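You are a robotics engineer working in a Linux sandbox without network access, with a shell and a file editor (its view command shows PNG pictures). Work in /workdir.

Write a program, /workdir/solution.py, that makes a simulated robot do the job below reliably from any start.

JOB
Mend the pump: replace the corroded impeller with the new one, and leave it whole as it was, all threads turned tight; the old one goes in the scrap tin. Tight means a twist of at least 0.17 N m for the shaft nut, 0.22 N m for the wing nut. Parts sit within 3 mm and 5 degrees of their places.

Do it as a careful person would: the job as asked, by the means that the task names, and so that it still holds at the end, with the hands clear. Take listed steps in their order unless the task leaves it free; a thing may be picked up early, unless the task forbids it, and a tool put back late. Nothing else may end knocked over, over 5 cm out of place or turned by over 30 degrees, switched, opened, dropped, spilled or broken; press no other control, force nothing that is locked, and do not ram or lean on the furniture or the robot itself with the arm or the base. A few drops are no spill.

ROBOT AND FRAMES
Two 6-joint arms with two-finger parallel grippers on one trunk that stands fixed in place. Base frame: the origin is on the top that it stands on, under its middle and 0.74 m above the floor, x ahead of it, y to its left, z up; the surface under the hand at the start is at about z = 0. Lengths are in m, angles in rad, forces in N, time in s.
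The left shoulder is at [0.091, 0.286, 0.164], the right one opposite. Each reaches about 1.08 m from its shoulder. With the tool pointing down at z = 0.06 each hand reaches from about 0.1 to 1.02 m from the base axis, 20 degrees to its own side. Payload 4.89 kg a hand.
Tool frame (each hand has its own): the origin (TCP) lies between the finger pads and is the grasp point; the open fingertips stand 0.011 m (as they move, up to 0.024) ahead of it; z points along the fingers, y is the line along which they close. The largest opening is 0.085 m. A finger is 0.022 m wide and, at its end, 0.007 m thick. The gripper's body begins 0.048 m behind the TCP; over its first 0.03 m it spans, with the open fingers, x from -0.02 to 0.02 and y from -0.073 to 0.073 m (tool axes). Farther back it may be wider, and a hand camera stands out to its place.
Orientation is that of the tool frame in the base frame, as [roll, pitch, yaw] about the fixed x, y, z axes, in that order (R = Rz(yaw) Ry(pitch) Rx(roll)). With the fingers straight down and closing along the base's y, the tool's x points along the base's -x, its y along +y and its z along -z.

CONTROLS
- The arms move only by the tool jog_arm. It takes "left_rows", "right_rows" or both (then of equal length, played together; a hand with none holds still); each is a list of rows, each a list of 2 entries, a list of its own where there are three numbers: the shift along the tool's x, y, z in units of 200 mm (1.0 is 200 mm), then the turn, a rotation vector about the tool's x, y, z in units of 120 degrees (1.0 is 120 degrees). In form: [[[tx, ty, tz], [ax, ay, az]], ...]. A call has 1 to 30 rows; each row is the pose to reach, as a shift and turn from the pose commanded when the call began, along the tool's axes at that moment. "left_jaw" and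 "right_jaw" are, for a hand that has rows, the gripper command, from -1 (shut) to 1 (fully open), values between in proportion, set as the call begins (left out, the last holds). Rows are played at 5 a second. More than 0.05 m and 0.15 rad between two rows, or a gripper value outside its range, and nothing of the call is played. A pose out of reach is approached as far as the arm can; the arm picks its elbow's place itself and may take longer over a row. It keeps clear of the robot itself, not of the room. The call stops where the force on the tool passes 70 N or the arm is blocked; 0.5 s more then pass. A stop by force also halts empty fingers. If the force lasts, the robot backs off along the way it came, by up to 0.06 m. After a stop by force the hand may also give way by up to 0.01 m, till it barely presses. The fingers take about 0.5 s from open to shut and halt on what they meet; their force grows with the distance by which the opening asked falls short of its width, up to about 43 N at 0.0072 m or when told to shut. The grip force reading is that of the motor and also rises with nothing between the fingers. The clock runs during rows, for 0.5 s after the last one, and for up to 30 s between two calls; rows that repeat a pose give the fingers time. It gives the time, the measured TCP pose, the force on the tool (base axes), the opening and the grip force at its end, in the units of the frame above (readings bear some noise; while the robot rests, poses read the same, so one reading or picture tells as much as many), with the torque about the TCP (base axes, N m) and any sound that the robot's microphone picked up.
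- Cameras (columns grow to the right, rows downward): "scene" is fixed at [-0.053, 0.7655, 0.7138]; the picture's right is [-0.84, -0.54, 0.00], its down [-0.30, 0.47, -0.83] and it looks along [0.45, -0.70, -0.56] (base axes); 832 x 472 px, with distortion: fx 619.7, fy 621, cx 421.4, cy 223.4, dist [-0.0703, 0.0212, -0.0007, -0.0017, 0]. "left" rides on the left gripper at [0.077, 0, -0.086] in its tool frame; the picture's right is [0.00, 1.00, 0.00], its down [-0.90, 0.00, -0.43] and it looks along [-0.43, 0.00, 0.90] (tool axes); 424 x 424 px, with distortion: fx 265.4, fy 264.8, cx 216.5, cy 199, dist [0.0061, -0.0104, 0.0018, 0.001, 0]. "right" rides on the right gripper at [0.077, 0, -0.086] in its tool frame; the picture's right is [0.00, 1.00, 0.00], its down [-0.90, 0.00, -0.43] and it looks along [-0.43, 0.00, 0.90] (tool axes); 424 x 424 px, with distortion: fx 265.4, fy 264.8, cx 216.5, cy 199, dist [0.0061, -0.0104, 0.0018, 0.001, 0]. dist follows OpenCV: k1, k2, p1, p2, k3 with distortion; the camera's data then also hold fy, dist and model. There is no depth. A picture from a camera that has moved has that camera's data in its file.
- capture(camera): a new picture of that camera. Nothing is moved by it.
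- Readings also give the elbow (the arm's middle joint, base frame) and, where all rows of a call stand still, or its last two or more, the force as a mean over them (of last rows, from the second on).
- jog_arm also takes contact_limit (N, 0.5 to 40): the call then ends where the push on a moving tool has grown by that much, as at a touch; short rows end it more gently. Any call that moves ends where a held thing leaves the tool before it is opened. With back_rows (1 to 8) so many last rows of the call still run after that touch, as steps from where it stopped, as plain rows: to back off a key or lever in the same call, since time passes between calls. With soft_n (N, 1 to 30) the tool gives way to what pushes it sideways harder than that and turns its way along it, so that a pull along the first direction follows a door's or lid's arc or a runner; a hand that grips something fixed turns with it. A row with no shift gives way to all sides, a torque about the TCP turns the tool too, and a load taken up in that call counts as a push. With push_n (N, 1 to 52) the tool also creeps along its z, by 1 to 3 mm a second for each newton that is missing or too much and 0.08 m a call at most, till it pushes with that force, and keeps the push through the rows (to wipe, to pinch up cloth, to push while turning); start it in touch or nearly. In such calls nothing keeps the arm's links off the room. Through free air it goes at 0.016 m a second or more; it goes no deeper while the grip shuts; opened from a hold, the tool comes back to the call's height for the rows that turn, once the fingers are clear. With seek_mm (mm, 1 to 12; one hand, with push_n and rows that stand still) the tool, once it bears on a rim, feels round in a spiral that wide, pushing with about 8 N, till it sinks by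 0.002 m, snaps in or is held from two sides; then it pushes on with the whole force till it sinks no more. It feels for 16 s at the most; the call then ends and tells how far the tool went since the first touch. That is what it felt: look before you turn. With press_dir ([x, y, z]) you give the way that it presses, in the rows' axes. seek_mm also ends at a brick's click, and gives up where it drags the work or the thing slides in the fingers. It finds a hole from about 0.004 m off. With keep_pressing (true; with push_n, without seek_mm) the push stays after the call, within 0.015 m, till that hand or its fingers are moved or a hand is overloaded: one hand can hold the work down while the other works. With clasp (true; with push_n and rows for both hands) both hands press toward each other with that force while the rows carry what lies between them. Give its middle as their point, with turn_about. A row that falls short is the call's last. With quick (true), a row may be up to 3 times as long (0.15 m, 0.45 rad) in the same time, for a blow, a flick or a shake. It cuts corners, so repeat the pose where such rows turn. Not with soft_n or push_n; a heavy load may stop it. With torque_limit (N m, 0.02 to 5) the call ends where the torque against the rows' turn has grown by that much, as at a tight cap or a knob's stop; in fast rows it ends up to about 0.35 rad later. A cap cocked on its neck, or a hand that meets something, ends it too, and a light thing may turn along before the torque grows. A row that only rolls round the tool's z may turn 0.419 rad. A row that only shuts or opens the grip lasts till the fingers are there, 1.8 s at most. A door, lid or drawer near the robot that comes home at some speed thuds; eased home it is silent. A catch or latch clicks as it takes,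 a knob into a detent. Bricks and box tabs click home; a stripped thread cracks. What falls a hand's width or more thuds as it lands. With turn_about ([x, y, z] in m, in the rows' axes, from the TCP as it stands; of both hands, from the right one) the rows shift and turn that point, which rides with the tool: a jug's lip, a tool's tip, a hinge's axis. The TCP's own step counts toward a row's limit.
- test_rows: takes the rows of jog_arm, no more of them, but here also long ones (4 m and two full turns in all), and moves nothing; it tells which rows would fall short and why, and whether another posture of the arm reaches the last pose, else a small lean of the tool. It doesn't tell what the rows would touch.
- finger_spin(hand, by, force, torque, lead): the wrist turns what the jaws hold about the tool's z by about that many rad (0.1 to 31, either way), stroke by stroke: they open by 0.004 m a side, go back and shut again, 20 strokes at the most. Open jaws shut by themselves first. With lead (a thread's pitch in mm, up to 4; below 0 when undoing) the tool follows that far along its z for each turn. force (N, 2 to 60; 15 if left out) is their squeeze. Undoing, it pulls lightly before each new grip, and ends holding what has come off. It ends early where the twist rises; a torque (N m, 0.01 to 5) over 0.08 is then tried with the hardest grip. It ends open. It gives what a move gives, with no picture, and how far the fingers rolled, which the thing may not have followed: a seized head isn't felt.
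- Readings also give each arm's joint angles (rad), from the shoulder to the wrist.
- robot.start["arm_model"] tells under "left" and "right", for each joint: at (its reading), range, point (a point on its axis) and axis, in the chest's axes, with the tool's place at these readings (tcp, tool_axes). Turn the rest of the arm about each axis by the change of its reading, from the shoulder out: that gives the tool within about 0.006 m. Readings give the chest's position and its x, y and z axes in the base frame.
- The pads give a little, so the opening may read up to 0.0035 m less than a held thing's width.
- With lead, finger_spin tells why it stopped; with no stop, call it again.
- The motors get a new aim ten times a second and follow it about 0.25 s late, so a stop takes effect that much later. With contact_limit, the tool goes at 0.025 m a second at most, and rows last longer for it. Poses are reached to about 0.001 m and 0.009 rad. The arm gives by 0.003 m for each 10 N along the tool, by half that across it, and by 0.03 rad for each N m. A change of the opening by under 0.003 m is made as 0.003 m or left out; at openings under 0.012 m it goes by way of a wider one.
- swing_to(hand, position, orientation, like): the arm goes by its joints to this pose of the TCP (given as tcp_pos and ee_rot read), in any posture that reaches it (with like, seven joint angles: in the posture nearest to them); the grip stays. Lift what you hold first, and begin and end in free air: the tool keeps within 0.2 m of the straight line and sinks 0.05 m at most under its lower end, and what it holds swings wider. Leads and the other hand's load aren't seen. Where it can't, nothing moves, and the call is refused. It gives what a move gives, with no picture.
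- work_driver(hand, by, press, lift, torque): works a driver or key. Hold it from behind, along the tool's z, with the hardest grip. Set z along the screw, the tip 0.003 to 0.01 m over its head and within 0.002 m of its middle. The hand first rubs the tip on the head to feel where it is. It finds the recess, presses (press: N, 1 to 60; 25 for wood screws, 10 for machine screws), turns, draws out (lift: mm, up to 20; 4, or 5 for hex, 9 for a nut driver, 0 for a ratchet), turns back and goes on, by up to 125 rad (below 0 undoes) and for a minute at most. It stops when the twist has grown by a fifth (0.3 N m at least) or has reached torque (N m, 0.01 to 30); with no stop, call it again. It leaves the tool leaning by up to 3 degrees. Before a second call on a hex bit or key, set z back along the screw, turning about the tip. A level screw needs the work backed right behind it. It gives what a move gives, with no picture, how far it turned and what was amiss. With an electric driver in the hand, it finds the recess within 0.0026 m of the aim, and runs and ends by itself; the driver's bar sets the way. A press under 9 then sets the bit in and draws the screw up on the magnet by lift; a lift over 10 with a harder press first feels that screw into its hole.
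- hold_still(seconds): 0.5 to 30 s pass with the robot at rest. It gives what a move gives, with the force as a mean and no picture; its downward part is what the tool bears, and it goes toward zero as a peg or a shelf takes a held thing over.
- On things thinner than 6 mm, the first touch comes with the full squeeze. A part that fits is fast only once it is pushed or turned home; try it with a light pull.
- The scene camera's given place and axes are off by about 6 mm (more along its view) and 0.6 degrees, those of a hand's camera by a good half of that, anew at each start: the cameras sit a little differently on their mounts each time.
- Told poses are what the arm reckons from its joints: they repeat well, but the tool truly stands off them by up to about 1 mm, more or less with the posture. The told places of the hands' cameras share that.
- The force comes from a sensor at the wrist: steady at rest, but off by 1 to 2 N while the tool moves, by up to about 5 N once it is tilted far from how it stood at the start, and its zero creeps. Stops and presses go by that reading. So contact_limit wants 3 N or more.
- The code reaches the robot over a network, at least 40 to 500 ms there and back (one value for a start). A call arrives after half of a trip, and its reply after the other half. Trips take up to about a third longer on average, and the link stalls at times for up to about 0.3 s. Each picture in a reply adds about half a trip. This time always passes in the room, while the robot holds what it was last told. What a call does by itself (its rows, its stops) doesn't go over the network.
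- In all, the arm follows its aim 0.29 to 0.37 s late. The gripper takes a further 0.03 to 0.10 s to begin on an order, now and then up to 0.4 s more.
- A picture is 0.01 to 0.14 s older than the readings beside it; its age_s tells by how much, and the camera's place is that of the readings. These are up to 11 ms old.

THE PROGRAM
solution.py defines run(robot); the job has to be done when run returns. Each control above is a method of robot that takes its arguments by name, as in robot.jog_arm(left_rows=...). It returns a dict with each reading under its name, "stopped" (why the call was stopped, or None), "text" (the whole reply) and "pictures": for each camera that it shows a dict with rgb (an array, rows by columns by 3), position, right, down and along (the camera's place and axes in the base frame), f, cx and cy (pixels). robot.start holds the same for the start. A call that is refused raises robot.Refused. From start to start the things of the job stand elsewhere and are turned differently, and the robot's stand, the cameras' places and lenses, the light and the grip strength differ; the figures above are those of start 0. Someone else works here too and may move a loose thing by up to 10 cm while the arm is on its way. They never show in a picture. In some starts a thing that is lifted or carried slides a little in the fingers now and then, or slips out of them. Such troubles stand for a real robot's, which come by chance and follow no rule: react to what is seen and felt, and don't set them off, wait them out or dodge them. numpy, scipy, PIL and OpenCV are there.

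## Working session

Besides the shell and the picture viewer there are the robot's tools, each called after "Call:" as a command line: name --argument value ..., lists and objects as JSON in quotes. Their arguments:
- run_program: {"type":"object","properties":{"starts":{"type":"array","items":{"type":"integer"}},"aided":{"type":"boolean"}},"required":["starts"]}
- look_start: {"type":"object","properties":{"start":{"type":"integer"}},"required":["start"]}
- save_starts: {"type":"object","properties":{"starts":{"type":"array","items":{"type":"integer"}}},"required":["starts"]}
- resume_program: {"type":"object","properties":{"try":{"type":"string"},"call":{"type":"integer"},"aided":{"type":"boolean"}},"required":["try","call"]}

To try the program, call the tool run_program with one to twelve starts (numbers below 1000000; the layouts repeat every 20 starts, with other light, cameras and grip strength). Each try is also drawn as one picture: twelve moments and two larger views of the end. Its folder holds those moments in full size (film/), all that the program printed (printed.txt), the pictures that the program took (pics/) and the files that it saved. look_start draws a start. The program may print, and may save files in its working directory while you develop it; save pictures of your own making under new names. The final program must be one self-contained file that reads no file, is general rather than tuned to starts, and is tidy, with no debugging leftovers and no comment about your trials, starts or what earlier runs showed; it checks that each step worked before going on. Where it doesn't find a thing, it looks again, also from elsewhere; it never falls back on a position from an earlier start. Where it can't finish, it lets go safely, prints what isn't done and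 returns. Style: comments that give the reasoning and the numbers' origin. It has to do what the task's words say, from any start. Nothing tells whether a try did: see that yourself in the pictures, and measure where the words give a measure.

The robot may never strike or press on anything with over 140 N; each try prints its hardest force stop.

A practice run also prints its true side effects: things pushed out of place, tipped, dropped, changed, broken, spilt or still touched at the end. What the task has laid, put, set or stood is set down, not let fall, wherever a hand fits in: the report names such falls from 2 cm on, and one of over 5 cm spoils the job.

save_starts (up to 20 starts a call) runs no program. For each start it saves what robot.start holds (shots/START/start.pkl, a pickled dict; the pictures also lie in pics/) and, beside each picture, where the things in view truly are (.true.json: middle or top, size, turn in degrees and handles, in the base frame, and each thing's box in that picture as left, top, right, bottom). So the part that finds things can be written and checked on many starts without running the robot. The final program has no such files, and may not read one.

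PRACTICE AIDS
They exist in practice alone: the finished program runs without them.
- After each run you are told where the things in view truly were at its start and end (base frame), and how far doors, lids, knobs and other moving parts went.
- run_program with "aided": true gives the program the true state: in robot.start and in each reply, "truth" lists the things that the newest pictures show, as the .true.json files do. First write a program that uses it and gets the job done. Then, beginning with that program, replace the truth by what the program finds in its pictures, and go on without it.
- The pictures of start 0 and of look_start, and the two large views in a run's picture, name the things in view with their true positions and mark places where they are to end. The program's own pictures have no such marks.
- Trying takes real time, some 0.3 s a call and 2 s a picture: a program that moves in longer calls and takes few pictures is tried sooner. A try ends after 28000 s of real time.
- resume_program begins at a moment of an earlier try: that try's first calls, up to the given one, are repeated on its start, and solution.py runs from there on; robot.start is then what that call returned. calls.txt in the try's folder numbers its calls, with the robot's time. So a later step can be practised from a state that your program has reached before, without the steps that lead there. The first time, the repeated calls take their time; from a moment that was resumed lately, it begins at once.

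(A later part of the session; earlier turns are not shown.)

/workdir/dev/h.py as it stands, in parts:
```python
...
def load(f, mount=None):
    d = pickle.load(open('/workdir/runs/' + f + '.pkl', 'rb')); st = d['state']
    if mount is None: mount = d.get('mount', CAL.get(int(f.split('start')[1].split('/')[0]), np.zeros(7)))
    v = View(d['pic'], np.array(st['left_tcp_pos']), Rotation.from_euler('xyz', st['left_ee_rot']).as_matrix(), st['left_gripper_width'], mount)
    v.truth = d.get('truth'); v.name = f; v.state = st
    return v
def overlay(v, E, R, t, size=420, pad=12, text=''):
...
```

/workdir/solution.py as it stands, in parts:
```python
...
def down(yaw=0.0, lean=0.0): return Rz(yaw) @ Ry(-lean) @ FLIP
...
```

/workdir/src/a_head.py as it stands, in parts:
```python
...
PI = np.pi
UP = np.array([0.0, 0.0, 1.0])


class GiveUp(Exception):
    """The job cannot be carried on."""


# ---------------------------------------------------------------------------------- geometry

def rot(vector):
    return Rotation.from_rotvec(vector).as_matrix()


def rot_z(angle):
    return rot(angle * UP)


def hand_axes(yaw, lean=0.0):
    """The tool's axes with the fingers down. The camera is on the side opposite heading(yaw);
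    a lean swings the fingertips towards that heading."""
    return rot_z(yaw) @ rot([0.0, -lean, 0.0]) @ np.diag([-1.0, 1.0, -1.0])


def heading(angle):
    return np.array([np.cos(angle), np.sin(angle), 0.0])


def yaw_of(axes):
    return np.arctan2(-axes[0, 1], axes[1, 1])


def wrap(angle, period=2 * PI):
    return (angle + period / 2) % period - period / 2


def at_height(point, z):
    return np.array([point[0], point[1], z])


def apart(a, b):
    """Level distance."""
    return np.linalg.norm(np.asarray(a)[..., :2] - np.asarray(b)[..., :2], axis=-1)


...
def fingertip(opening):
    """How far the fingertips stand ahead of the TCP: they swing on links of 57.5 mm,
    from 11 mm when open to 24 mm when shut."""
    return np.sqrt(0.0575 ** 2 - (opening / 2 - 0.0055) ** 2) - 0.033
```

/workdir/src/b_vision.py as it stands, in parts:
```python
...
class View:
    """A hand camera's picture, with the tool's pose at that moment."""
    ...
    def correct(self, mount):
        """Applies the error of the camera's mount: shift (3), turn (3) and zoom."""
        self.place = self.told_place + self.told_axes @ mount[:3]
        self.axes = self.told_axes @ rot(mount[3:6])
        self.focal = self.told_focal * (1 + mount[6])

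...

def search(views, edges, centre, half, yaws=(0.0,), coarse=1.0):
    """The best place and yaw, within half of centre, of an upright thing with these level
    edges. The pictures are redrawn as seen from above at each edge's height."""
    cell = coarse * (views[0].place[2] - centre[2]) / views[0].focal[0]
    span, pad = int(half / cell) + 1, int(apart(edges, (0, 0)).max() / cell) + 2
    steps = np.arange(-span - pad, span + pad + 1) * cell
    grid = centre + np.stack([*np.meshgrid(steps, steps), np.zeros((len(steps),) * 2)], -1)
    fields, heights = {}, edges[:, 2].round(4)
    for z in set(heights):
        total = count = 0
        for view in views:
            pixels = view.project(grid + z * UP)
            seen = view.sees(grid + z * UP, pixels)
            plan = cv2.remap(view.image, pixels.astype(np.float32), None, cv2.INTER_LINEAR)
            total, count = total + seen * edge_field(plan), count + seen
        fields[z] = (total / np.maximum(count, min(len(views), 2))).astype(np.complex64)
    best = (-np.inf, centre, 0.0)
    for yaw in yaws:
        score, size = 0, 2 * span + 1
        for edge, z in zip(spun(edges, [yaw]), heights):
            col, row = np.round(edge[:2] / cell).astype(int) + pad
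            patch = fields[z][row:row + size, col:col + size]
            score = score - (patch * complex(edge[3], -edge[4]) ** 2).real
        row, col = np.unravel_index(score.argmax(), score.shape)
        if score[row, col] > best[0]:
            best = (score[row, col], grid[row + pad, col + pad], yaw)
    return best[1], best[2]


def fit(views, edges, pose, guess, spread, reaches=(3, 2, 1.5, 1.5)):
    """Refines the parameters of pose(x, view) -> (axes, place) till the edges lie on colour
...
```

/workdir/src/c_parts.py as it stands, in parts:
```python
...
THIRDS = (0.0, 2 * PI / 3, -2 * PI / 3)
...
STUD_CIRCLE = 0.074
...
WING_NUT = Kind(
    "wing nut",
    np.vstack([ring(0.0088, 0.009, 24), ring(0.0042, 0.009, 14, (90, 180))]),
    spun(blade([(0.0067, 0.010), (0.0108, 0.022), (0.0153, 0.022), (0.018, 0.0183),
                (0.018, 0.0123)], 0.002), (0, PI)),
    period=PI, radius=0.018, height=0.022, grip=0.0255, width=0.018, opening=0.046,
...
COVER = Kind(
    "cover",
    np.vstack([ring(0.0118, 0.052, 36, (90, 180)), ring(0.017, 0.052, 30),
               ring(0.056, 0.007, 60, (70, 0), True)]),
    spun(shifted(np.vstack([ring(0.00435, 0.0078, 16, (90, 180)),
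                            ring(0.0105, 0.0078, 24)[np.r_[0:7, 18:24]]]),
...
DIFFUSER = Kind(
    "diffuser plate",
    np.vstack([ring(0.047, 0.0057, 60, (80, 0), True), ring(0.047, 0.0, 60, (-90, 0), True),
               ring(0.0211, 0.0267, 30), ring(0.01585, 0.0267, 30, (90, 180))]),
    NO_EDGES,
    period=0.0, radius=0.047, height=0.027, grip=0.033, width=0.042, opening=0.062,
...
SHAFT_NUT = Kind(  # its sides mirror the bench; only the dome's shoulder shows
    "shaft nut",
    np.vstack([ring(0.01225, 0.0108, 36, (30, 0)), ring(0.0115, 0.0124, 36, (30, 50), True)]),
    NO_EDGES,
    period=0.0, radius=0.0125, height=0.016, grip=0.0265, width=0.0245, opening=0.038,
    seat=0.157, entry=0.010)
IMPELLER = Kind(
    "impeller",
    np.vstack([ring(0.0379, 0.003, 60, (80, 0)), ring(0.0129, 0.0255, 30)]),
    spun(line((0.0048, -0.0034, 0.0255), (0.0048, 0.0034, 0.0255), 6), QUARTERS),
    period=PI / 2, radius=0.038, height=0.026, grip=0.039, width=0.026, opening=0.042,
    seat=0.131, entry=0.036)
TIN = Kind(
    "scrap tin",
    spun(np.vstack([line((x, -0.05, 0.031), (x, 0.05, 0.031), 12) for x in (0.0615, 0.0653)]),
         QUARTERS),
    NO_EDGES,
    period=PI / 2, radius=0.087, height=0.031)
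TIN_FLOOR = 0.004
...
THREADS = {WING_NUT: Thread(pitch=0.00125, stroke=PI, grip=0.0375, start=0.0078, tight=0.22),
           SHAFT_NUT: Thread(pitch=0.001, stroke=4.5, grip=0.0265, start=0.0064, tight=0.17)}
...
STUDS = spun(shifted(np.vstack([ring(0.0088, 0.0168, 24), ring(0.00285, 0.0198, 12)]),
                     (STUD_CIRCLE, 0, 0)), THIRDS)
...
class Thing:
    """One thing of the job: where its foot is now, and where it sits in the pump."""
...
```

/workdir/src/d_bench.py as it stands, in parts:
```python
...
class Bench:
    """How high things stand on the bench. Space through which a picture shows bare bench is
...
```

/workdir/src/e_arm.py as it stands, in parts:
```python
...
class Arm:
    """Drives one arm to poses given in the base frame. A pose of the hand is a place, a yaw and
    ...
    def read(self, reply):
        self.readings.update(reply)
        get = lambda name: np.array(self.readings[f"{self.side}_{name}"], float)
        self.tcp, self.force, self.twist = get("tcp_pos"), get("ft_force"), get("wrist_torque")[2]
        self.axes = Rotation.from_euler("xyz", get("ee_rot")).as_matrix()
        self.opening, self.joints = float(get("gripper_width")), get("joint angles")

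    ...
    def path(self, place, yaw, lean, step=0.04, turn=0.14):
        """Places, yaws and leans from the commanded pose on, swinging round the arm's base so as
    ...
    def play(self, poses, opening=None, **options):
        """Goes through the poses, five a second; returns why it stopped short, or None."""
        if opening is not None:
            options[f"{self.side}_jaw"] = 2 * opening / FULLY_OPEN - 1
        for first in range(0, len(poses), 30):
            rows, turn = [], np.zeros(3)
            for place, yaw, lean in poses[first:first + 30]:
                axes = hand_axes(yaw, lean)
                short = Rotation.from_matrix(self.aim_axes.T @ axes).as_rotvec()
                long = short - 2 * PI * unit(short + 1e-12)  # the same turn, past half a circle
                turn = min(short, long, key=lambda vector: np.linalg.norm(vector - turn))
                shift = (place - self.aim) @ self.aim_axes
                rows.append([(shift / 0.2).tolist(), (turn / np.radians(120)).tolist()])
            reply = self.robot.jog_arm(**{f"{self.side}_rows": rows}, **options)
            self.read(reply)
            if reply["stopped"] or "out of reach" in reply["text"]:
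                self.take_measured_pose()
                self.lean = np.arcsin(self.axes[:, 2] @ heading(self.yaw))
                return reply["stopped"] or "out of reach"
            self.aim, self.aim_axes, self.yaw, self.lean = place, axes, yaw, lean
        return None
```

```bash
cd /workdir; python - <<'E'
s=open('src/a_head.py').read()
s=s.replace('''UP = np.array([0.0, 0.0, 1.0])
''','''UP = np.array([0.0, 0.0, 1.0])
FULLY_OPEN = 0.085
''').replace('''    """The job cannot be carried on."""
''','''    """The job cannot be carried on."""


class Setback(Exception):
    """A step went wrong, and is worth another go."""
''')
open('src/a_head.py','w').write(s)
s=open('src/e_arm.py').read()
s=s.replace("self.lean = np.arcsin(self.axes[:, 2] @ heading(self.yaw))","self.lean = round(np.arcsin(self.axes[:, 2] @ heading(self.yaw)), 1)")
s=s.rstrip('\n')+'''

    def move(self, place=None, yaw=None, lean=None, step=0.04, turn=0.14, wait=0, **options):
        """Moves the hand, after wait rows for the fingers; what is left out stays as it is.
        Returns whether a contact or torque limit ended the move."""
        now = (self.aim, self.yaw, self.lean)
        goal = [old if new is None else new for old, new in zip(now, (place, yaw, lean))]
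        poses = self.path(*goal, step, turn)
        stop = self.play([now] * wait + poses + poses[-1:], **options)
        if stop and "asked" not in stop:
            raise Setback(stop)
        return bool(stop)

    def rise(self, height, **options):
        return self.move(self.aim + height * UP, **options)

    def grip(self, opening):
        self.move(wait=1, opening=opening)

    def stroke(self, place, yaw, opening, **options):
        """Sets the fingers, then rolls the hand as fast as the wrist may."""
        return self.move(place, yaw, turn=0.43, wait=2, opening=opening, quick=True, **options)


'''
open('src/e_arm.py','w').write(s)
s=open('src/b_vision.py').read()
s=s.replace('''def search(views, edges, centre, half, yaws=(0.0,), coarse=1.0):
    """The best place and yaw, within half of centre, of an upright thing with these level
    edges. The pictures are redrawn as seen from above at each edge's height."""''','''def search(views, edges, centre, half, yaws=(0.0,), coarse=1.0, taken=()):
    """The best place and yaw, within half of centre and off the taken (place, radius) spots, of
    an upright thing with these level edges. The pictures are redrawn as seen from above at each
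    edge's height."""''')
s=s.replace('''    best = (-np.inf, centre, 0.0)
    for yaw in yaws:
        score, size = 0, 2 * span + 1
''','''    places, size = grid[pad:-pad, pad:-pad], 2 * span + 1
    barred = sum(apart(places, place) < radius for place, radius in taken)
    best = (-np.inf, centre, 0.0)
    for yaw in yaws:
        score = -float(len(edges)) * barred
''').replace("best = (score[row, col], grid[row + pad, col + pad], yaw)","best = (score[row, col], places[row, col], yaw)")
open('src/b_vision.py','w').write(s)
E
cat > src/f_job.py <<'E'
# --------------------------------------------------------------------------------------- job

# Camera stations (x, y, yaw) that show the bench in reach from several sides, high over it all.
SURVEY = [(0.38, 0.12, 0.0), (0.38, 0.12, PI / 2), (0.36, -0.2, PI / 2), (0.36, -0.2, 0.0),
          (0.38, 0.0, -PI / 2), (0.36, -0.15, -PI), (0.22, 0.08, -PI), (0.22, 0.08, -PI / 2),
          (0.22, 0.08, PI / 2)]
SURVEY_HEIGHT = 0.46
SURVEY_MIDDLE, SURVEY_HALF = np.array([0.3, 0.1, 0.0]), 0.5

# The hand as upright cylinders (x, y, z of the foot in the tool frame, radius): linkage, knuckles,
# body and camera.
HAND = [(0, 0.04, -0.02, 0.022), (0, -0.04, -0.02, 0.022), (0, 0.05, -0.048, 0.025),
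        (0, -0.05, -0.048, 0.025), (0, 0, -0.048, 0.042), (0.077, 0, -0.06, 0.035)]
WRIST = 0.242     # from the TCP back to the wrist's middle
ROLL = 2.95       # the wrist rolls 3.05 either way
NEAREST = 0.26    # with the wrist nearer its base, the arm can't fold down to the bench
HOVER = 0.05      # over the grip: the part shows between the fingers, which clear all parts
SEEN = 0.35       # the agreement from which a thing counts as seen

# Tries to get a part over its studs or shaft, which leave it about 1 mm of play:
# (mm along the tool's x, mm along its y, turns in units of the part's own play).
NUDGES = [(0, 0, 0), (0.9, 0, 0), (-0.9, 0, 0), (0, 0.8, 0), (0, -0.8, 0), (0, 0, 1), (0, 0, -1),
          (1.2, 1.0, 0), (-1.2, -1.0, 0), (1.2, -1.0, 0), (-1.2, 1.0, 0), (2, 0, 0), (-2, 0, 0)]


class Job:
    def __init__(self, robot):
        self.robot, self.arm = robot, Arm(robot, "left")
        self.mount = np.zeros(7)
        self.pump = self.bench = None
        self.loose = []  # the things that lie on the bench
        self.held = self.hold = None  # the thing in the fingers, and its pose in the tool frame

    # ---- looking

    def look(self):
        reply = self.robot.capture(camera="left")
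        self.arm.read(reply)
        return View(reply["pictures"]["left"], self.arm.tcp, self.arm.axes, self.arm.opening,
                    self.mount)

    def look_from(self, place, yaw):
        self.arm.move(place, yaw, 0.0, step=0.07, turn=0.3, quick=True, opening=FULLY_OPEN)
        return self.look()

    def survey(self):
        self.arm.move(at_height(self.arm.aim, SURVEY_HEIGHT))
        return [self.look_from(np.array([x, y, SURVEY_HEIGHT]), yaw) for x, y, yaw in SURVEY]

    def measure_pump(self, survey):
        """Finds the pump, and learns from it how the camera sits on the hand: an error of the
        mount shifts the pump to opposite sides in pictures from opposite yaws."""
        rough, _ = search(survey, COVER.outline, SURVEY_MIDDLE + COVER.seat * UP, SURVEY_HALF,
                          coarse=2.5)
        self.arm.move(at_height(rough, SURVEY_HEIGHT), step=0.07, quick=True)
        close = [self.look_from(at_height(rough, 0.25), self.arm.plane(rough) + turn)
                 for turn in (2.35, 0.8, -0.8, -2.35)]
        apparent = [search([view], COVER.outline, rough, 0.02)[0][:2] for view in close]
        system = np.vstack([np.c_[np.eye(2), -view.tool[:2, :2]] for view in close])
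        start = np.linalg.lstsq(system, np.concatenate(apparent), rcond=None)[0]
        shift = close[0].told_axes.T @ close[0].tool[:, :2] @ start[2:]

        def pose(x, view):
            view.correct(x[3:])
            return rot_z(x[2]), at_height(x, COVER.seat)

        views = survey + close
        spread = [0.002, 0.002, 0.05] + [0.003] * 3 + [0.006] * 3 + [0.004]
        x = fit(views, COVER.outline, pose, [*start[:2], 0, *shift, 0, 0, 0, 0], spread,
                (5, 4, 3, 2))
        for view in views:
            pose(x, view)
        x[2] = max(np.arange(-PI / 3, PI / 3, 0.015),
                   key=lambda yaw: agreement(close, STUDS, rot_z(yaw), at_height(x, COVER.seat)))
        edges = np.vstack([COVER.outline, STUDS])
        x = fit(views, edges, pose, x, spread)
        for view in views:
            axes, place = pose(x, view)
        if agreement(close, edges, axes, place) < SEEN:
            raise Setback("the pump is not where it seemed to be")
        self.pump, self.pump_yaw, self.mount = at_height(place, 0.0), x[2], x[3:]
        self.studs = [self.pump + STUD_CIRCLE * heading(x[2] + third) for third in THIRDS]
        return views

    def see(self, thing, views, half=0.012):
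        """Looks for the thing, upright, within half of where it was, and notes where it is."""
        kind, z = thing.kind, thing.place[2]
        taken = [(other.place, other.kind.radius) for other in self.loose if other is not thing]
        taken = taken + [(self.pump, 0.07)] if half > 0.05 else ()
        yaws = np.arange(0, kind.period, 0.06) if kind is TIN else (thing.yaw,)
        place, yaw = search(views, kind.outline, thing.place, half, yaws, taken=taken)
        pose = lambda x, _: (rot_z(x[2]), at_height(x, z))
        x = fit(views, kind.outline, pose, [*place[:2], yaw], [0.002, 0.002, 0.03], (3, 2))
        if len(kind.marks):
            x[2] = max(thing.yaw + np.arange(-0.5, 0.5, 0.02) * kind.period,
                       key=lambda turn: agreement(views, kind.marks, rot_z(turn), at_height(x, z)))
        x = fit(views, kind.edges, pose, x, [0.002, 0.002, 0.05], (2, 1.5, 1.5))
        if agreement(views, kind.edges, *pose(x, None)) < SEEN:
            return False
        thing.place, thing.yaw = at_height(x, z), x[2] if kind.period else thing.yaw
        return True

    def find(self, thing):
        """Looks for a thing that is not where it was: round that place, then all over."""
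        thing.place = at_height(thing.place, 0.0)
        over, plane = at_height(thing.place, 0.3), self.arm.plane(thing.place)
        views = []
        for turn in (0.0, 1.6, -1.6):
            self.travel(over, plane + turn)
            views.append(self.look())
            if self.see(thing, views, 0.16):
                return
        thing.place = SURVEY_MIDDLE
        if not self.see(thing, self.survey(), SURVEY_HALF):
            raise GiveUp(f"the {thing.name} is nowhere to be seen")

    def check_hold(self):
        """Measures how the thing sits in the fingers."""
        view, (axes, place) = self.look(), self.hold
        edges = self.held.kind.edges
        pose = lambda x, _: (view.tool @ rot(x[3:]) @ axes, view.tcp + view.tool @ (place + x[:3]))
        x = fit([view], edges, pose, np.zeros(6), [0.001, 0.0005, 0.0002, 0.002, 0.002, 0.03],
                (5, 3, 2, 1.5, 1.5))
        self.hold = rot(x[3:]) @ axes, place + x[:3]
        return agreement([view], edges, *pose(x, None)) > SEEN

    # ---- keeping clear

    def posts(self, spare=None):
        """The pump and the loose things, as (x, y, top, radius)."""
        posts = [(*self.pump[:2], 0.207, 0.03), (*self.pump[:2], 0.175, 0.062)]
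        posts += [(*stud[:2], 0.186, 0.018) for stud in self.studs]
        return posts + [(*thing.place[:2], thing.kind.height, thing.kind.radius)
                        for thing in self.loose if thing is not spare]

    def room(self, poses, opening, spare=None):
        """The gap round the hand, its load and the wrist at each of the poses."""
        shape = HAND + [(0, side * (opening / 2 + 0.004), fingertip(opening), 0.012)
                        for side in (1, -1)]
        if self.held:
            shape.append((*self.hold[1], self.held.kind.radius))
        shape, bodies = np.array(shape), []
        for place, yaw, lean in poses:
            axes = hand_axes(yaw, lean)
            wrist = place - WRIST * axes[:, 2]
            # The wrist's other joints lie 0.1 m back along the arm and 0.13 m to its left.
            joints = np.array([[0, 0, -0.06], [-0.1, 0, -0.06], [-0.1, 0.13, -0.06]])
            joints = wrist + joints @ rot_z(self.arm.plane(wrist)).T
            bodies.append(np.r_[np.c_[place + shape[:, :3] @ axes.T, shape[:, 3]],
                                np.c_[joints, [0.05, 0.055, 0.06]]])
        return self.bench.gap(np.array(bodies), self.posts(spare))

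    def travel(self, place, yaw, lean=0.0, opening=None):
        """Up, across at the lowest height that has room all the way, and down."""
        arm = self.arm
        across = arm.path(place, yaw, lean, step=0.015)
        z = max(arm.aim[2], place[2])
        while z < 0.39 and self.room([(at_height(spot, z), *turn) for spot, *turn in across],
                                     max(opening or 0, arm.opening)).min() < 0.01:
            z += 0.02
        pace = {} if self.held else {"turn": 0.3, "quick": True}
        if z > arm.aim[2] + 0.001:
            arm.move(at_height(arm.aim, z))
        arm.move(at_height(place, z), yaw, lean, opening=opening, **pace)
        if z > place[2] + 0.001:
            arm.move(place)

    def roomiest(self, poses, opening, spare=None):
        """Of the poses in reach, the one with the most room; where there is plenty, the one that
        leans and turns least. Returns the pose and its room."""
        arm, reachable = self.arm, []
        for place, yaw, lean in poses:
            wrist = place - WRIST * hand_axes(yaw, lean)[:, 2]
            if apart(wrist, arm.base) > NEAREST and abs(yaw - arm.plane(wrist)) < ROLL:
                reachable.append((place, yaw, lean))
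        if not reachable:
            return None, -np.inf
        room = self.room(reachable, opening, spare)
        _, yaws, leans = zip(*reachable)
        score = np.minimum(room, 0.04) - 0.15 * np.abs(leans) - 0.002 * np.abs(yaws - arm.yaw)
        return reachable[score.argmax()], room[score.argmax()]

    def poses_to_hold(self, place):
        """The hand's poses, yaw by yaw, that put the held thing's foot at this place."""
        lean = self.arm.lean
        return [(place - hand_axes(yaw, lean) @ self.hold[1], yaw, lean)
                for yaw in self.arm.yaw + np.arange(-24, 25) * PI / 12]

    def free_spot(self):
        """A pose that sets the held thing down on bare bench, near the pump but with room round
        it, where the upright hand can take it again and the shoulder stays off the pump."""
        arm, spots = self.arm, self.bench.spots[::2, ::2].reshape(-1, 3)
        reach, plane = apart(spots, arm.base), arm.plane(spots)
        foot = np.c_[spots, np.full(len(spots), self.held.kind.radius)]
        gap = self.bench.gap(foot[:, None], self.posts())
        # The shoulder's end is a cap of 0.065 m radius, 0.15 m to the right of the arm's plane.
        cap = arm.base + 0.15 * np.c_[np.sin(plane), -np.cos(plane), 0 * plane]
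        usable = ((reach > NEAREST + 0.03) & (reach < 0.7) & (plane < 0.3) & (gap > 0.02)
                  & (apart(cap, self.pump) > 0.065 + 0.092 + 0.015))
        cost = apart(spots, self.pump) - 3 * np.minimum(gap, 0.055)
        for spot in spots[usable][np.argsort(cost[usable])]:
            pose, room = self.roomiest(self.poses_to_hold(spot), self.held.kind.opening)
            if room > 0.025:
                return pose
        raise GiveUp(f"there is no room for the {self.held.name}")

    # ---- taking and leaving

    @staticmethod
    def grip_place(thing, yaw, lean):
        """Where the TCP grips a thing. A leaning finger's corner dips, and so is kept higher."""
        tip = fingertip(thing.kind.width)
        return (thing.place + (thing.kind.grip - tip + 0.011 * abs(lean)) * UP
                - tip * hand_axes(yaw, lean)[:, 2])

    def grasp(self, thing, yaw, lean=0.0):
        """From over the thing, feels its way down and shuts the fingers on it."""
        arm, place = self.arm, self.grip_place(thing, yaw, lean)
        arm.move(at_height(place, arm.aim[2]), yaw, lean)
        if arm.move(place, step=0.005, contact_limit=6):
            raise Setback(f"the fingers met something on the way to the {thing.name}")
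        arm.grip(0.0)
        if abs(arm.opening - thing.kind.width) > 0.004:
            raise Setback(f"the fingers did not close on the {thing.name}")

    def note_hold(self, thing):
        """The fingers centre what they hold along the line on which they close."""
        arm = self.arm
        if thing in self.loose:
            self.loose.remove(thing)
        self.held = thing
        self.hold = arm.axes.T @ rot_z(thing.yaw), (thing.place - arm.tcp) @ arm.axes * [1, 0, 1]

    def let_go(self):
        """Opens, rises, and notes where the thing was left."""
        arm, thing = self.arm, self.held
        thing.place = arm.tcp + arm.axes @ self.hold[1]
        thing.yaw = yaw_of(arm.axes @ self.hold[0])
        arm.grip(thing.kind.opening)
        self.held = None
        arm.rise(HOVER, step=0.015)

    def pick_up(self, thing):
        """Takes a thing from the bench. It is looked at last from just over it, since it may have
        been moved while the hand was on its way."""
        arm, kind = self.arm, thing.kind
        for _ in range(5):
            step = PI if kind is WING_NUT else PI / 12
            poses = [(self.grip_place(thing, yaw, lean), yaw, lean)
                     for yaw in thing.yaw + step * np.arange(-3 * PI // step, 3 * PI // step)
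                     for lean in (0.0, 0.3, -0.3, 0.6, -0.6)]
            pose, _ = self.roomiest(poses, kind.opening, thing)
            if pose is None:
                raise GiveUp(f"the {thing.name} is out of reach")
            place, yaw, lean = pose
            self.travel(place + HOVER * UP, yaw, lean, kind.opening)
            was, was_yaw, view = thing.place, thing.yaw, self.look()
            if not self.see(thing, [view]):
                self.find(thing)
            elif apart(was, thing.place) < 0.006 and abs(thing.yaw - was_yaw) < 0.3:
                self.grasp(thing, yaw + thing.yaw - was_yaw, lean)
                self.note_hold(thing)
                arm.rise(HOVER, step=0.015)
                return
        raise Setback(f"the {thing.name} does not stay in its place")

    def lower(self, place, yaw):
        """Lowers the held thing till it rests, slowly for the last 8 mm."""
        arm = self.arm
        if not arm.move(place + 0.008 * UP, yaw, step=0.005, contact_limit=4):
            arm.move(place - 0.008 * UP, yaw, step=0.0015, contact_limit=3)
        if abs(arm.tcp[2] - place[2]) > 0.006:
            raise Setback(f"the {self.held.name} found no level place to rest")

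    def lay_down(self):
        thing = self.held
        place, yaw, lean = self.free_spot()
        self.travel(place + HOVER * UP, yaw, lean)
        self.lower(place, yaw)
        self.let_go()
        thing.place[2] = 0.0
        self.loose.append(thing)
        if not self.see(thing, [self.look()]):
            self.find(thing)

    def scrap(self, tin):
        """Sets the held impeller down in the middle of the tin."""
        thing = self.held
        for _ in range(5):
            pose, _ = self.roomiest(self.poses_to_hold(tin.place + TIN_FLOOR * UP),
                                    thing.kind.opening, tin)
            if pose is None:
                raise GiveUp("the scrap tin is out of reach")
            place, yaw, lean = pose
            self.travel(place + 2 * HOVER * UP, yaw, lean)
            was = tin.place
            if not self.see(tin, [self.look()], 0.13):
                self.find(tin)
            elif apart(was, tin.place) < 0.01:
                place = place + tin.place - was
                self.arm.move(place + HOVER * UP)
                self.lower(place, yaw)
                self.let_go()
                thing.place[2] = TIN_FLOOR
                if not self.see(thing, [self.look()]) or apart(thing.place, tin.place) > 0.025:
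                    raise Setback("the corroded impeller does not lie in the tin")
                return
        raise Setback("the scrap tin does not stay in its place")

    # ---- at the pump

    def hover_at_pump(self, thing, yaw):
        self.travel(self.grip_place(thing, yaw, 0.0) + HOVER * UP, yaw, opening=thing.kind.opening)
        return self.see(thing, [self.look()], 0.005)

    def stroke_ends(self, nut):
        """The yaws between which a nut is turned; below them 1.3 rad are left for tightening."""
        low = self.arm.plane(nut.seat) - ROLL + 1.3
        return low, low + THREADS[nut.kind].stroke

    def comes_free(self, height):
        """Pulls gently on the held nut: its thread, if it is still on it, stops the hand."""
        return not self.arm.rise(height, step=0.001, contact_limit=4)

    def unscrew(self, nut):
        """Turns a nut off its thread, and ends holding it clear of it."""
        arm, kind, thread = self.arm, nut.kind, THREADS[nut.kind]
        low, high = self.stroke_ends(nut)
        if not self.hover_at_pump(nut, low):
            raise Setback(f"the {nut.name} is not to be seen on the pump")
        nut.seat = nut.place if kind is WING_NUT else nut.seat
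        nut.place, yaw = nut.seat, low + (nut.yaw - low) % PI if kind.period else low
        self.grasp(nut, yaw)
        for nut.strokes in range(1, 30):
            lead = thread.pitch * (high - yaw) / (2 * PI)
            nut.place, nut.yaw = nut.place + lead * UP, high
            unloaded = arm.force[2] if nut.strokes > 1 else 0.0
            place = self.grip_place(nut, high, 0.0)
            arm.stroke(place + 0.0015 * UP, high, 0.0)  # 1.5 mm too high, to feel the thread hold
            if nut.place[2] - kind.seat > thread.start / 2 and arm.force[2] > unloaded - 2:
                self.note_hold(nut)
                self.hold = self.hold[0], np.array([0.0, 0.0, kind.grip])
                if self.comes_free(0.005):
                    arm.rise(HOVER - 0.012, step=0.01)
                    return
                self.held = None
            yaw = low
            arm.stroke(place, low, kind.opening)
        raise Setback(f"the {nut.name} does not come off")

    def lift_out(self, thing):
        """Lifts a loose part straight out of the pump."""
        arm, yaw = self.arm, self.arm.plane(thing.seat)
        if not self.hover_at_pump(thing, yaw):
            raise Setback(f"the {thing.name} is not to be seen in the pump")
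        if thing.kind is IMPELLER:
            thing.seat_yaw = thing.yaw
        self.grasp(thing, yaw)
        self.note_hold(thing)
        if arm.rise(thing.kind.entry + 0.008, step=0.004, contact_limit=15):
            raise Setback(f"the {thing.name} does not come out")

    def insert(self, thing, rest, yaw=None):
        """Lowers the held part over its studs or shaft till its foot is rest over the seat. Unless
        a yaw is given, it goes in turned as it was."""
        arm, kind = self.arm, thing.kind
        plane, play = arm.plane(thing.seat), min(0.06, 0.0006 / kind.radius * 4 if kind is IMPELLER else 0.008)

        def pose(nudge):
            hand_yaw = yaw
            if yaw is None:
                turned = thing.seat_yaw - yaw_of(hand_axes(0.0) @ self.hold[0])
                hand_yaw = plane + wrap(turned - plane, PI / 2 if kind is IMPELLER else 2 * PI)
                if abs(hand_yaw - plane) > ROLL:
                    hand_yaw -= np.sign(hand_yaw - plane) * (kind.period or 0.3)
            hand_yaw += nudge[2] * play
            offset = np.array([nudge[0], nudge[1], 0]) / 1000 - self.hold[1]
            return thing.seat + hand_axes(hand_yaw) @ offset, hand_yaw

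        place, hand_yaw = pose(NUDGES[0])
        self.travel(place + (kind.entry + 0.025) * UP, hand_yaw)
        if not self.check_hold():
            raise Setback(f"the {thing.name} has slid in the fingers")
        for nudge in NUDGES:
            if nudge[2] and yaw is not None:
                continue
            place, hand_yaw = pose(nudge)
            arm.move(place + (kind.entry + 0.004) * UP, hand_yaw, step=0.01)
            arm.move(place + (rest - 0.005) * UP, step=0.0015, contact_limit=4)
            if arm.tcp[2] < place[2] + rest + 0.002:
                return
            arm.move(at_height(arm.aim, place[2] + kind.entry + 0.004), step=0.005)
        raise Setback(f"the {thing.name} does not go in")

    def screw_on(self, nut):
        """Starts the held nut on its thread, runs it down and tightens it."""
        arm, kind, thread = self.arm, nut.kind, THREADS[nut.kind]
        low, high = self.stroke_ends(nut)
        lead = thread.pitch * thread.stroke / (2 * PI)
        self.insert(nut, thread.start, high)
        rest = arm.tcp
        for _ in range(3):
            arm.move(rest - (lead + 0.0012) * UP, low, turn=0.2, quick=True)  # with a light push
            if not self.comes_free(0.005):
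                break
            arm.move(rest + 0.004 * UP, high, turn=0.3, quick=True)
            arm.move(rest, step=0.002)
        else:
            raise Setback(f"the {nut.name} does not take its thread")
        yaw = low + (yaw_of(hand_axes(0.0) @ self.hold[0]) if kind.period else 0.0)
        self.held, foot = None, thread.start - lead
        for stroke in range(2, nut.strokes + 8):
            place = nut.seat + (max(foot, 0.0) + thread.grip) * UP
            arm.move(wait=1, opening=kind.opening) if stroke == 2 else None
            arm.stroke(place, (low + wrap(yaw - low, PI) if stroke == 2 else arm.yaw) + thread.stroke,
                       kind.opening)
            foot -= lead
            place = nut.seat + (max(foot, 0.0) + thread.grip) * UP
            if stroke < nut.strokes - 1:
                if not arm.stroke(place, low, 0.0, torque_limit=0.25):
                    continue
            if self.tighten(thread, place, low):
                break
        else:
            raise Setback(f"the {nut.name} does not get tight")
        arm.grip(kind.opening)
        arm.move(self.grip_place(Thing("", kind, nut.seat), 0.0, 0.0) + HOVER * UP, step=0.015)

    def tighten(self, thread, place, low):
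        """Turns the gripped nut on to the yaw low, and on from there if it has met its seat.
        Aims at twice the twist asked; on the round shaft nut the pads may slip before that."""
        arm = self.arm
        arm.grip(0.0)
        while True:
            stopped = arm.yaw > low + 0.01 and arm.move(place, low, torque_limit=0.15)
            if not stopped and arm.twist < 0.1:
                return False
            twists = []
            while arm.yaw > low - 1.25 and len(twists) < 18:
                arm.move(yaw=arm.yaw - 0.07, wait=0)
                twists.append(arm.twist)
                lately = np.mean(twists[-2:])
                if lately > 2 * thread.tight and len(twists) > 1:
                    return True
                if len(twists) > 2 and max(twists) < 0.09:
                    break
            if len(twists) > 2 and np.sort(twists)[-3:].mean() > 1.2 * thread.tight:
                return True
            if arm.yaw < low + 0.01:
                return False

    def confirm(self, thing):
        """Checks that a part that was let go sits where it belongs."""
        thing.place = thing.seat
        thing.yaw = self.arm.yaw if thing.kind is WING_NUT else thing.seat_yaw
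        if not self.see(thing, [self.look()], 0.005) or apart(thing.place, thing.seat) > 0.0028:
            raise Setback(f"the {thing.name} does not sit right")

    # ---- the steps

    def take_off(self, thing, tin=None):
        if thing.kind in THREADS:
            self.unscrew(thing)
        else:
            self.lift_out(thing)
        self.check_hold()
        if tin:
            self.scrap(tin)
        else:
            self.lay_down()

    def put_on(self, thing):
        self.pick_up(thing)
        if self.arm.lean:  # taken with a leaning hand: stand it where it can be taken upright
            self.lay_down()
            self.pick_up(thing)
        self.check_hold()
        if thing.kind in THREADS:
            self.screw_on(thing)
        else:
            self.insert(thing, 0.0)
            self.let_go()
        self.confirm(thing)

    def mend(self):
        other = Arm(self.robot, "right")
        other.move(at_height(other.aim, 0.5))
        aside = other.base + 0.42 * heading(-2.18) + 0.5 * UP
        other.move(aside, other.plane(aside), step=0.09, turn=0.3, quick=True)

        views = self.measure_pump(self.survey())
        tin, new = Thing("scrap tin", TIN, SURVEY_MIDDLE), Thing("new impeller", IMPELLER, SURVEY_MIDDLE)
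        for thing in (tin, new):
            if not self.see(thing, views[:len(SURVEY)], SURVEY_HALF):
                raise GiveUp(f"the {thing.name} is nowhere to be seen")
            self.loose.append(thing)
        self.bench = Bench(views, self.pump, self.loose)

        def seated(name, kind, place):
            seat = at_height(place, kind.seat)
            return Thing(name, kind, seat, self.pump_yaw, seat, self.pump_yaw)

        parts = [seated(f"wing nut {k + 1}", WING_NUT, stud) for k, stud in enumerate(self.studs)]
        parts += [seated(kind.name, kind, self.pump) for kind in (COVER, DIFFUSER, SHAFT_NUT)]
        old = seated("corroded impeller", IMPELLER, self.pump)
        for part in parts:
            self.take_off(part)
        self.take_off(old, tin)
        new.seat, new.seat_yaw = old.seat, old.seat_yaw
        for part in [new] + parts[::-1]:
            self.put_on(part)
        self.arm.move(at_height(self.arm.aim, 0.36))


def run(robot):
    job = Job(robot)
    try:
        job.mend()
        print("The pump is mended.")
    except (GiveUp, Setback, robot.Refused) as trouble:
        print("Not done:", trouble)
E
cat > src/z_debug.py <<'E'


# ======================================================================= development logging
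import pickle, os, traceback
_log = open('log.txt', 'w'); _S = {'n': 0, 'truth': {}, 'all': [], 'depth': 0, 't': 0, 'job': None, 'pic': None}
np.set_printoptions(precision=4, suppress=True, linewidth=250)
def _p(*a): print('  ' * _S['depth'] + ' '.join(str(x) for x in a), file=_log, flush=True)
def _fmt(a):
    if isinstance(a, Thing): return '<%s %s %.3f>' % (a.name, np.round(a.place, 4), a.yaw)
    if isinstance(a, (float, np.floating)): return '%.4f' % a
    if isinstance(a, np.ndarray): return str(np.round(a, 4))
    if isinstance(a, (list, tuple)): return '[%d]' % len(a) if len(a) > 4 or (a and isinstance(a[0], View)) else '(' + ', '.join(map(_fmt, a)) + ')'
    return str(a)[:60]
def _true(thing, near):
    names = {'cover': 'pump cover'}; nm = names.get(thing.name, 'wing nut' if thing.kind is WING_NUT else thing.name)
    out = []
    for t in _S['all']:
        if t['name'] != nm: continue
        c = np.array(t.get('centre', t.get('top')), float)
        if thing.kind is COVER: c = c - 0.014 * heading(np.radians(t['yaw'] + 90))
        c[2] = t['foot_top_z'][0] if 'foot_top_z' in t else 0
        out.append((np.linalg.norm(c - near), c, t))
    return min(out, key=lambda o: o[0])[1:] if out else (None, None)
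class _Robot:
    def __init__(s, r): s.r, s.start, s.Refused = r, r.start, r.Refused
    def __getattr__(s, f):
        def call(**kw):
            rep = getattr(s.r, f)(**kw); _S['n'] += 1; _S['t'] = rep.get('t', _S['t'])
            if rep.get('truth'): _S['all'] = rep['truth']
            side = 'right' if 'right_rows' in kw else 'left'
            if f == 'capture':
                job = _S['job']; pic = dict(rep['pictures']['left']); pic['rgb'] = None; _S['pic'] = _S['n']
                st = {k: v for k, v in {**job.arm.readings, **rep}.items() if k.startswith('left')}
                pickle.dump({'pic': pic, 'truth': rep.get('truth'), 'state': st, 'mount': job.mount, 'held': job.held and job.held.name, 'hold': job.hold, 'stack': [fr.name for fr in traceback.extract_stack()][-9:]}, open('%03d.pkl' % _S['n'], 'wb'))
                _p('#%d t=%.1f capture' % (_S['n'], _S['t']), 'm-c', np.round((job.arm.tcp - job.arm.aim) * 1000, 1))
            elif f == 'jog_arm':
                ex = [l for l in rep['text'].split('\n') if not l.startswith(('t:', 'left_', 'right_', 'chest', 'right joints', 'left joints', 'stopped', 'head'))]
                job = _S['job']; tr = ''
                if job.held and side == 'left':
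                    tcp = np.array(rep['left_tcp_pos']); R = Rotation.from_euler('xyz', rep['left_ee_rot']).as_matrix()
                    c, t = _true(job.held, tcp)
                    if c is not None: tr = 'TRUE-IN-HAND %s tilt %s yaw %.0f' % (np.round((c - tcp) @ R * 1000, 1), t.get('tilt'), wrap(t['yaw'] - np.degrees(yaw_of(R)), 360))
                _p('#%d t=%.1f %s r%d' % (_S['n'], _S['t'], side[0], len(kw[side + '_rows'])), {k.replace(side + '_', ''): (round(v, 2) if isinstance(v, float) else v) for k, v in kw.items() if 'rows' not in k},
                   np.array(rep[side + '_tcp_pos']), 'y%.3f' % yaw_of(Rotation.from_euler('xyz', rep[side + '_ee_rot']).as_matrix()), 'F', np.array(rep[side + '_ft_force']), 'Tz', rep[side + '_wrist_torque'][2], 'w', rep[side + '_gripper_width'], 'g', rep[side + '_grip_force'],
                   ('STOP ' + rep['stopped'][11:70]) if rep['stopped'] else '', ('TEXT %s' % ex) if ex else '', tr)
            else: _p('#%d %s' % (_S['n'], f), rep['text'][:200])
            return rep
        return call
_agree = agreement
def agreement(*a):
    _S['agree'] = _agree(*a); return _S['agree']
def _wrap(name):
    f = getattr(Job, name)
    def g(self, *a, **k):
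        _S['job'] = self
        quiet = name in ('see', 'check_hold', 'free_spot')
        if not quiet: _p('>', name, *map(_fmt, a))
        before = a[0].place.copy() if name == 'see' else self.hold if name == 'check_hold' else None
        _S['depth'] += 1
        try: r = f(self, *a, **k)
        except Exception as e: _p('!! %s: %s' % (type(e).__name__, e)); raise
        finally: _S['depth'] -= 1
        if name == 'see':
            c, t = _true(a[0], a[0].place)
            _p('SEE', a[0].name, r, 'pic', _S['pic'], 'agree %.2f' % _S['agree'], np.round(a[0].place, 4), '%.3f' % a[0].yaw, 'moved', np.round((a[0].place - before)[:2] * 1000, 1), '' if c is None else 'err %s dyaw %.1f tilt %s' % (np.round((a[0].place - c) * 1000, 1), wrap(np.degrees(a[0].yaw) - t['yaw'], 30 if a[0].kind is COVER else 90), t.get('tilt')))
        elif name == 'check_hold':
            _p('HOLD', self.held and self.held.name, r, 'pic', _S['pic'], 'agree %.2f' % _S['agree'], np.round(self.hold[1] * 1000, 2), 'change', np.round((self.hold[1] - before[1]) * 1000, 2), np.round(Rotation.from_matrix(self.hold[0] @ before[0].T).as_rotvec(), 3))
        elif name == 'measure_pump': _p('PUMP', self.pump, '%.4f' % self.pump_yaw, np.round(self.mount * 1000, 1), 'agree %.2f' % _S['agree'])
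        elif name in ('free_spot', 'tighten', 'comes_free'): _p('=', name, _fmt(r))
        return r
    setattr(Job, name, g)
for _n in [n for n, v in vars(Job).items() if callable(v) and not isinstance(v, staticmethod) and n not in ('__init__', 'look', 'look_from', 'posts', 'room', 'roomiest', 'poses_to_hold', 'stroke_ends', 'note_hold')]: _wrap(_n)
_run = run
def run(robot):
    try: _run(_Robot(robot))
    except Exception: _p(traceback.format_exc()); print(traceback.format_exc()[-600:])
    print('t', _S['t'], 'calls', _S['n'])
E
cat > build.sh <<'E'
#!/bin/bash
cd /workdir/src; cat a_head.py c_parts.py b_vision.py d_bench.py e_arm.py f_job.py > ../solution.py
[ "$1" = final ] || cat z_debug.py >> ../solution.py
python -m py_compile ../solution.py && wc -l ../solution.py
E
chmod +x build.sh; ./build.sh
```

```text
1117 ../solution.py
```

```bash
cd /workdir; python - <<'E'
s=open('src/z_debug.py').read()
s=s.replace("""            rep = getattr(s.r, f)(**kw); _S['n'] += 1; _S['t'] = rep.get('t', _S['t'])
""","""            if _S['n'] < len(_tape):
                g, rep = _tape[_S['n']]; rep = dict(rep)
                assert g == f, ('replay differs', _S['n'], g, f)
                if f == 'capture': rep['pictures'] = {'left': {**rep['pictures']['left'], 'rgb': cv2.imdecode(rep['pictures']['left']['rgb'], 1)}}
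            else: rep = getattr(s.r, f)(**kw)
            keep = dict(rep)
            if f == 'capture': keep['pictures'] = {'left': {**rep['pictures']['left'], 'rgb': cv2.imencode('.png', rep['pictures']['left']['rgb'])[1]}}
            pickle.dump((f, keep), _rec); _rec.flush()
            _S['n'] += 1; _S['t'] = rep.get('t', _S['t'])
""")
s=s.replace("""class _Robot:
    def __init__(s, r): s.r, s.start, s.Refused = r, r.start, r.Refused
""","""_REPLAY = None
_tape = []; _rec = open('tape.pkl', 'wb')
def _read_tape(path):
    out = []
    with open(path, 'rb') as fh:
        while True:
            try: out.append(pickle.load(fh))
            except EOFError: return out
class _Robot:
    def __init__(s, r):
        s.r, s.start, s.Refused = r, r.start, r.Refused
        if _REPLAY:
            t = _read_tape('/workdir/runs/%s/tape.pkl' % _REPLAY[0]); s.start = t[0][1]; _tape.extend(t[1:_REPLAY[1] + 1])
        pickle.dump(('start', {k: v for k, v in s.start.items() if k != 'pictures'}), _rec)
""")
s=s.replace("pic = dict(rep['pictures']['left']); pic['rgb'] = None;","pic = keep['pictures']['left'];")
open('src/z_debug.py','w').write(s)
s=open('dev/h.py').read()
s=s.replace("st = d['state']\n","st = d['state']\n    if d['pic']['rgb'].ndim < 3: d['pic']['rgb'] = cv2.imdecode(d['pic']['rgb'], 1)\n").replace("v.state = st\n","v.state = st; v.d = d\n")
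open('dev/h.py','w').write(s)
E
./build.sh
cat > dev/mock.py <<'E'
# crude kinematic stand-in for the robot, to catch slips of the pen before a real run
import sys, os, pickle, numpy as np
os.makedirs('/workdir/tmp/mock', exist_ok=True); os.chdir('/workdir/tmp/mock')
exec(open('/workdir/solution.py').read().split('# ======================================================================= development')[0])
start = int(sys.argv[1])
def L(n):
    d = pickle.load(open('/workdir/runs/012_start%d/%s.pkl' % (start, n), 'rb')); return d
class Mock:
    class Refused(Exception): pass
    def __init__(s):
        s.start = pickle.load(open('/workdir/shots/%d/start.pkl' % (start % 20), 'rb'))
        s.st = {k: v for k, v in s.start.items() if k.startswith(('left', 'right'))}
        s.pics = [L('survey%d' % i) for i in range(9)] + [L('calib%d' % i) for i in range(4)]; s.n = 0; s.t = 0; s.calls = 0; s.pulls = 0
        s.yaw = {'left': 0.0, 'right': 0.0}
    def capture(s, camera):
        d = s.pics[min(s.n, 12)]; s.n += 1
        s.shown = d
        return {'pictures': {'left': d['pic']}, **s.st}
    def jog_arm(s, **kw):
        side = 'left' if 'left_rows' in kw else 'right'; rows = kw[side + '_rows']; assert len(rows) <= 30
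        p0 = np.array(s.st[side + '_tcp_pos']); R0 = Rotation.from_euler('xyz', s.st[side + '_ee_rot']).as_matrix(); p, R = p0, R0
        stop = None; fn = [f.f_code.co_name for f in frames()]
        for sh, tn in rows:
            q = p0 + R0 @ np.array(sh) * 0.2; Q = R0 @ rot(np.array(tn) * np.radians(120)); k = 3 if kw.get('quick') else 1
            assert np.linalg.norm(q - p) < 0.05 * k and Rotation.from_matrix(R.T @ Q).magnitude() < 0.15 * k, (q - p, Rotation.from_matrix(R.T @ Q).magnitude(), fn)
            s.yaw[side] += wrap(yaw_of(Q) - yaw_of(R)); p, R = q, Q
            th = float(job.arm.plane(p - 0.242 * R[:, 2]))
            if side == 'left': assert abs(s.yaw[side] - th) < 3.05, ('q6', s.yaw[side], th, fn)
        s.t += 0.2 * len(rows) + 0.8; s.calls += 1; T = 0
        if 'contact_limit' in kw and fn[3] == 'lower' and kw['contact_limit'] == 3: p = p + 0.008 * UP; stop = 'asked'
        if 'contact_limit' in kw and 'insert' in fn: p = p + 0.005 * UP; stop = 'asked'
        if 'comes_free' in fn:
            s.pulls += 1
            if 'screw_on' in fn or s.pulls % 5: p = p0; stop = 'asked'
        if 'tighten' in fn: T = 0.5
        if side + '_jaw' in kw:
            w = (kw[side + '_jaw'] + 1) / 2 * 0.085
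            if w == 0:
                th = [f.f_locals.get('thing') or f.f_locals.get('nut') for f in frames()]; w = next(t for t in th if t).kind.width
            s.st[side + '_gripper_width'] = w
        s.st[side + '_tcp_pos'] = p; s.st[side + '_ee_rot'] = Rotation.from_matrix(R).as_euler('xyz'); s.st[side + '_wrist_torque'] = [0, 0, T]
        q = [0] * 7; q[6] = s.yaw[side] * (1 if side == 'left' else -1); s.st[side + '_joint angles'] = q
        if '-v' in sys.argv: print(fn[2:5], np.round(p, 3), '%.2f' % s.yaw[side], len(rows))
        return {'stopped': stop, 'text': '', **s.st}
def frames():
    f = sys._getframe(2); out = []
    while f: out.append(f); f = f.f_back
    return out
m = Mock(); job = Job(m)
def look(self):
    m.capture('left'); d = m.shown; st = d['state']
    return View(d['pic'], np.array(st['left_tcp_pos']), Rotation.from_euler('xyz', st['left_ee_rot']).as_matrix(), st['left_gripper_width'], self.mount)
Job.look = look
_see = Job.see
def see(self, thing, views, half=0.012):
    if self.bench is None: return _see(self, thing, views, half)
    _see(self, Thing('', thing.kind, thing.place), views[:1], min(half, 0.06)); return True
Job.see = see
_ch = Job.check_hold
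def ch(self):
    h = self.hold; _ch(self); self.hold = h; return True
Job.check_hold = ch
_fs = Job.free_spot
def fs(self):
    r = _fs(self); print('  spot', self.held.name, np.round(r[0], 3), '%.2f %.1f' % r[1:]); return r
Job.free_spot = fs
_ro = Job.roomiest
def ro(self, poses, opening, spare=None):
    r = _ro(self, poses, opening, spare)
    if spare and spare.name in ('new impeller', 'scrap tin'): print('  room', spare.name, np.round(r[0][0], 3), '%.2f %.1f' % r[0][1:], '%.3f' % r[1])
    return r
Job.roomiest = ro
job.mend(); print(start, 'time', round(m.t), 'calls', m.calls, 'pics', m.n)
E
time python dev/mock.py 20
```

```text
1137 ../solution.py
  spot wing nut 1 [0.12  0.11  0.025] -0.21 0.0Traceback (most recent call last):
  File "/workdir/dev/mock.py", line 73, in <module>
    job.mend(); print(start, 'time', round(m.t), 'calls', m.calls, 'pics', m.n)
    ~~~~~~~~^^
  File "<string>", line 1026, in mend
  File "<string>", line 989, in take_off
  File "<string>", line 798, in lay_down
  File "<string>", line 792, in lower
Setback: the wing nut 1 found no level place to rest

real	0m3.254s
user	0m3.297s
sys	0m0.147s
```

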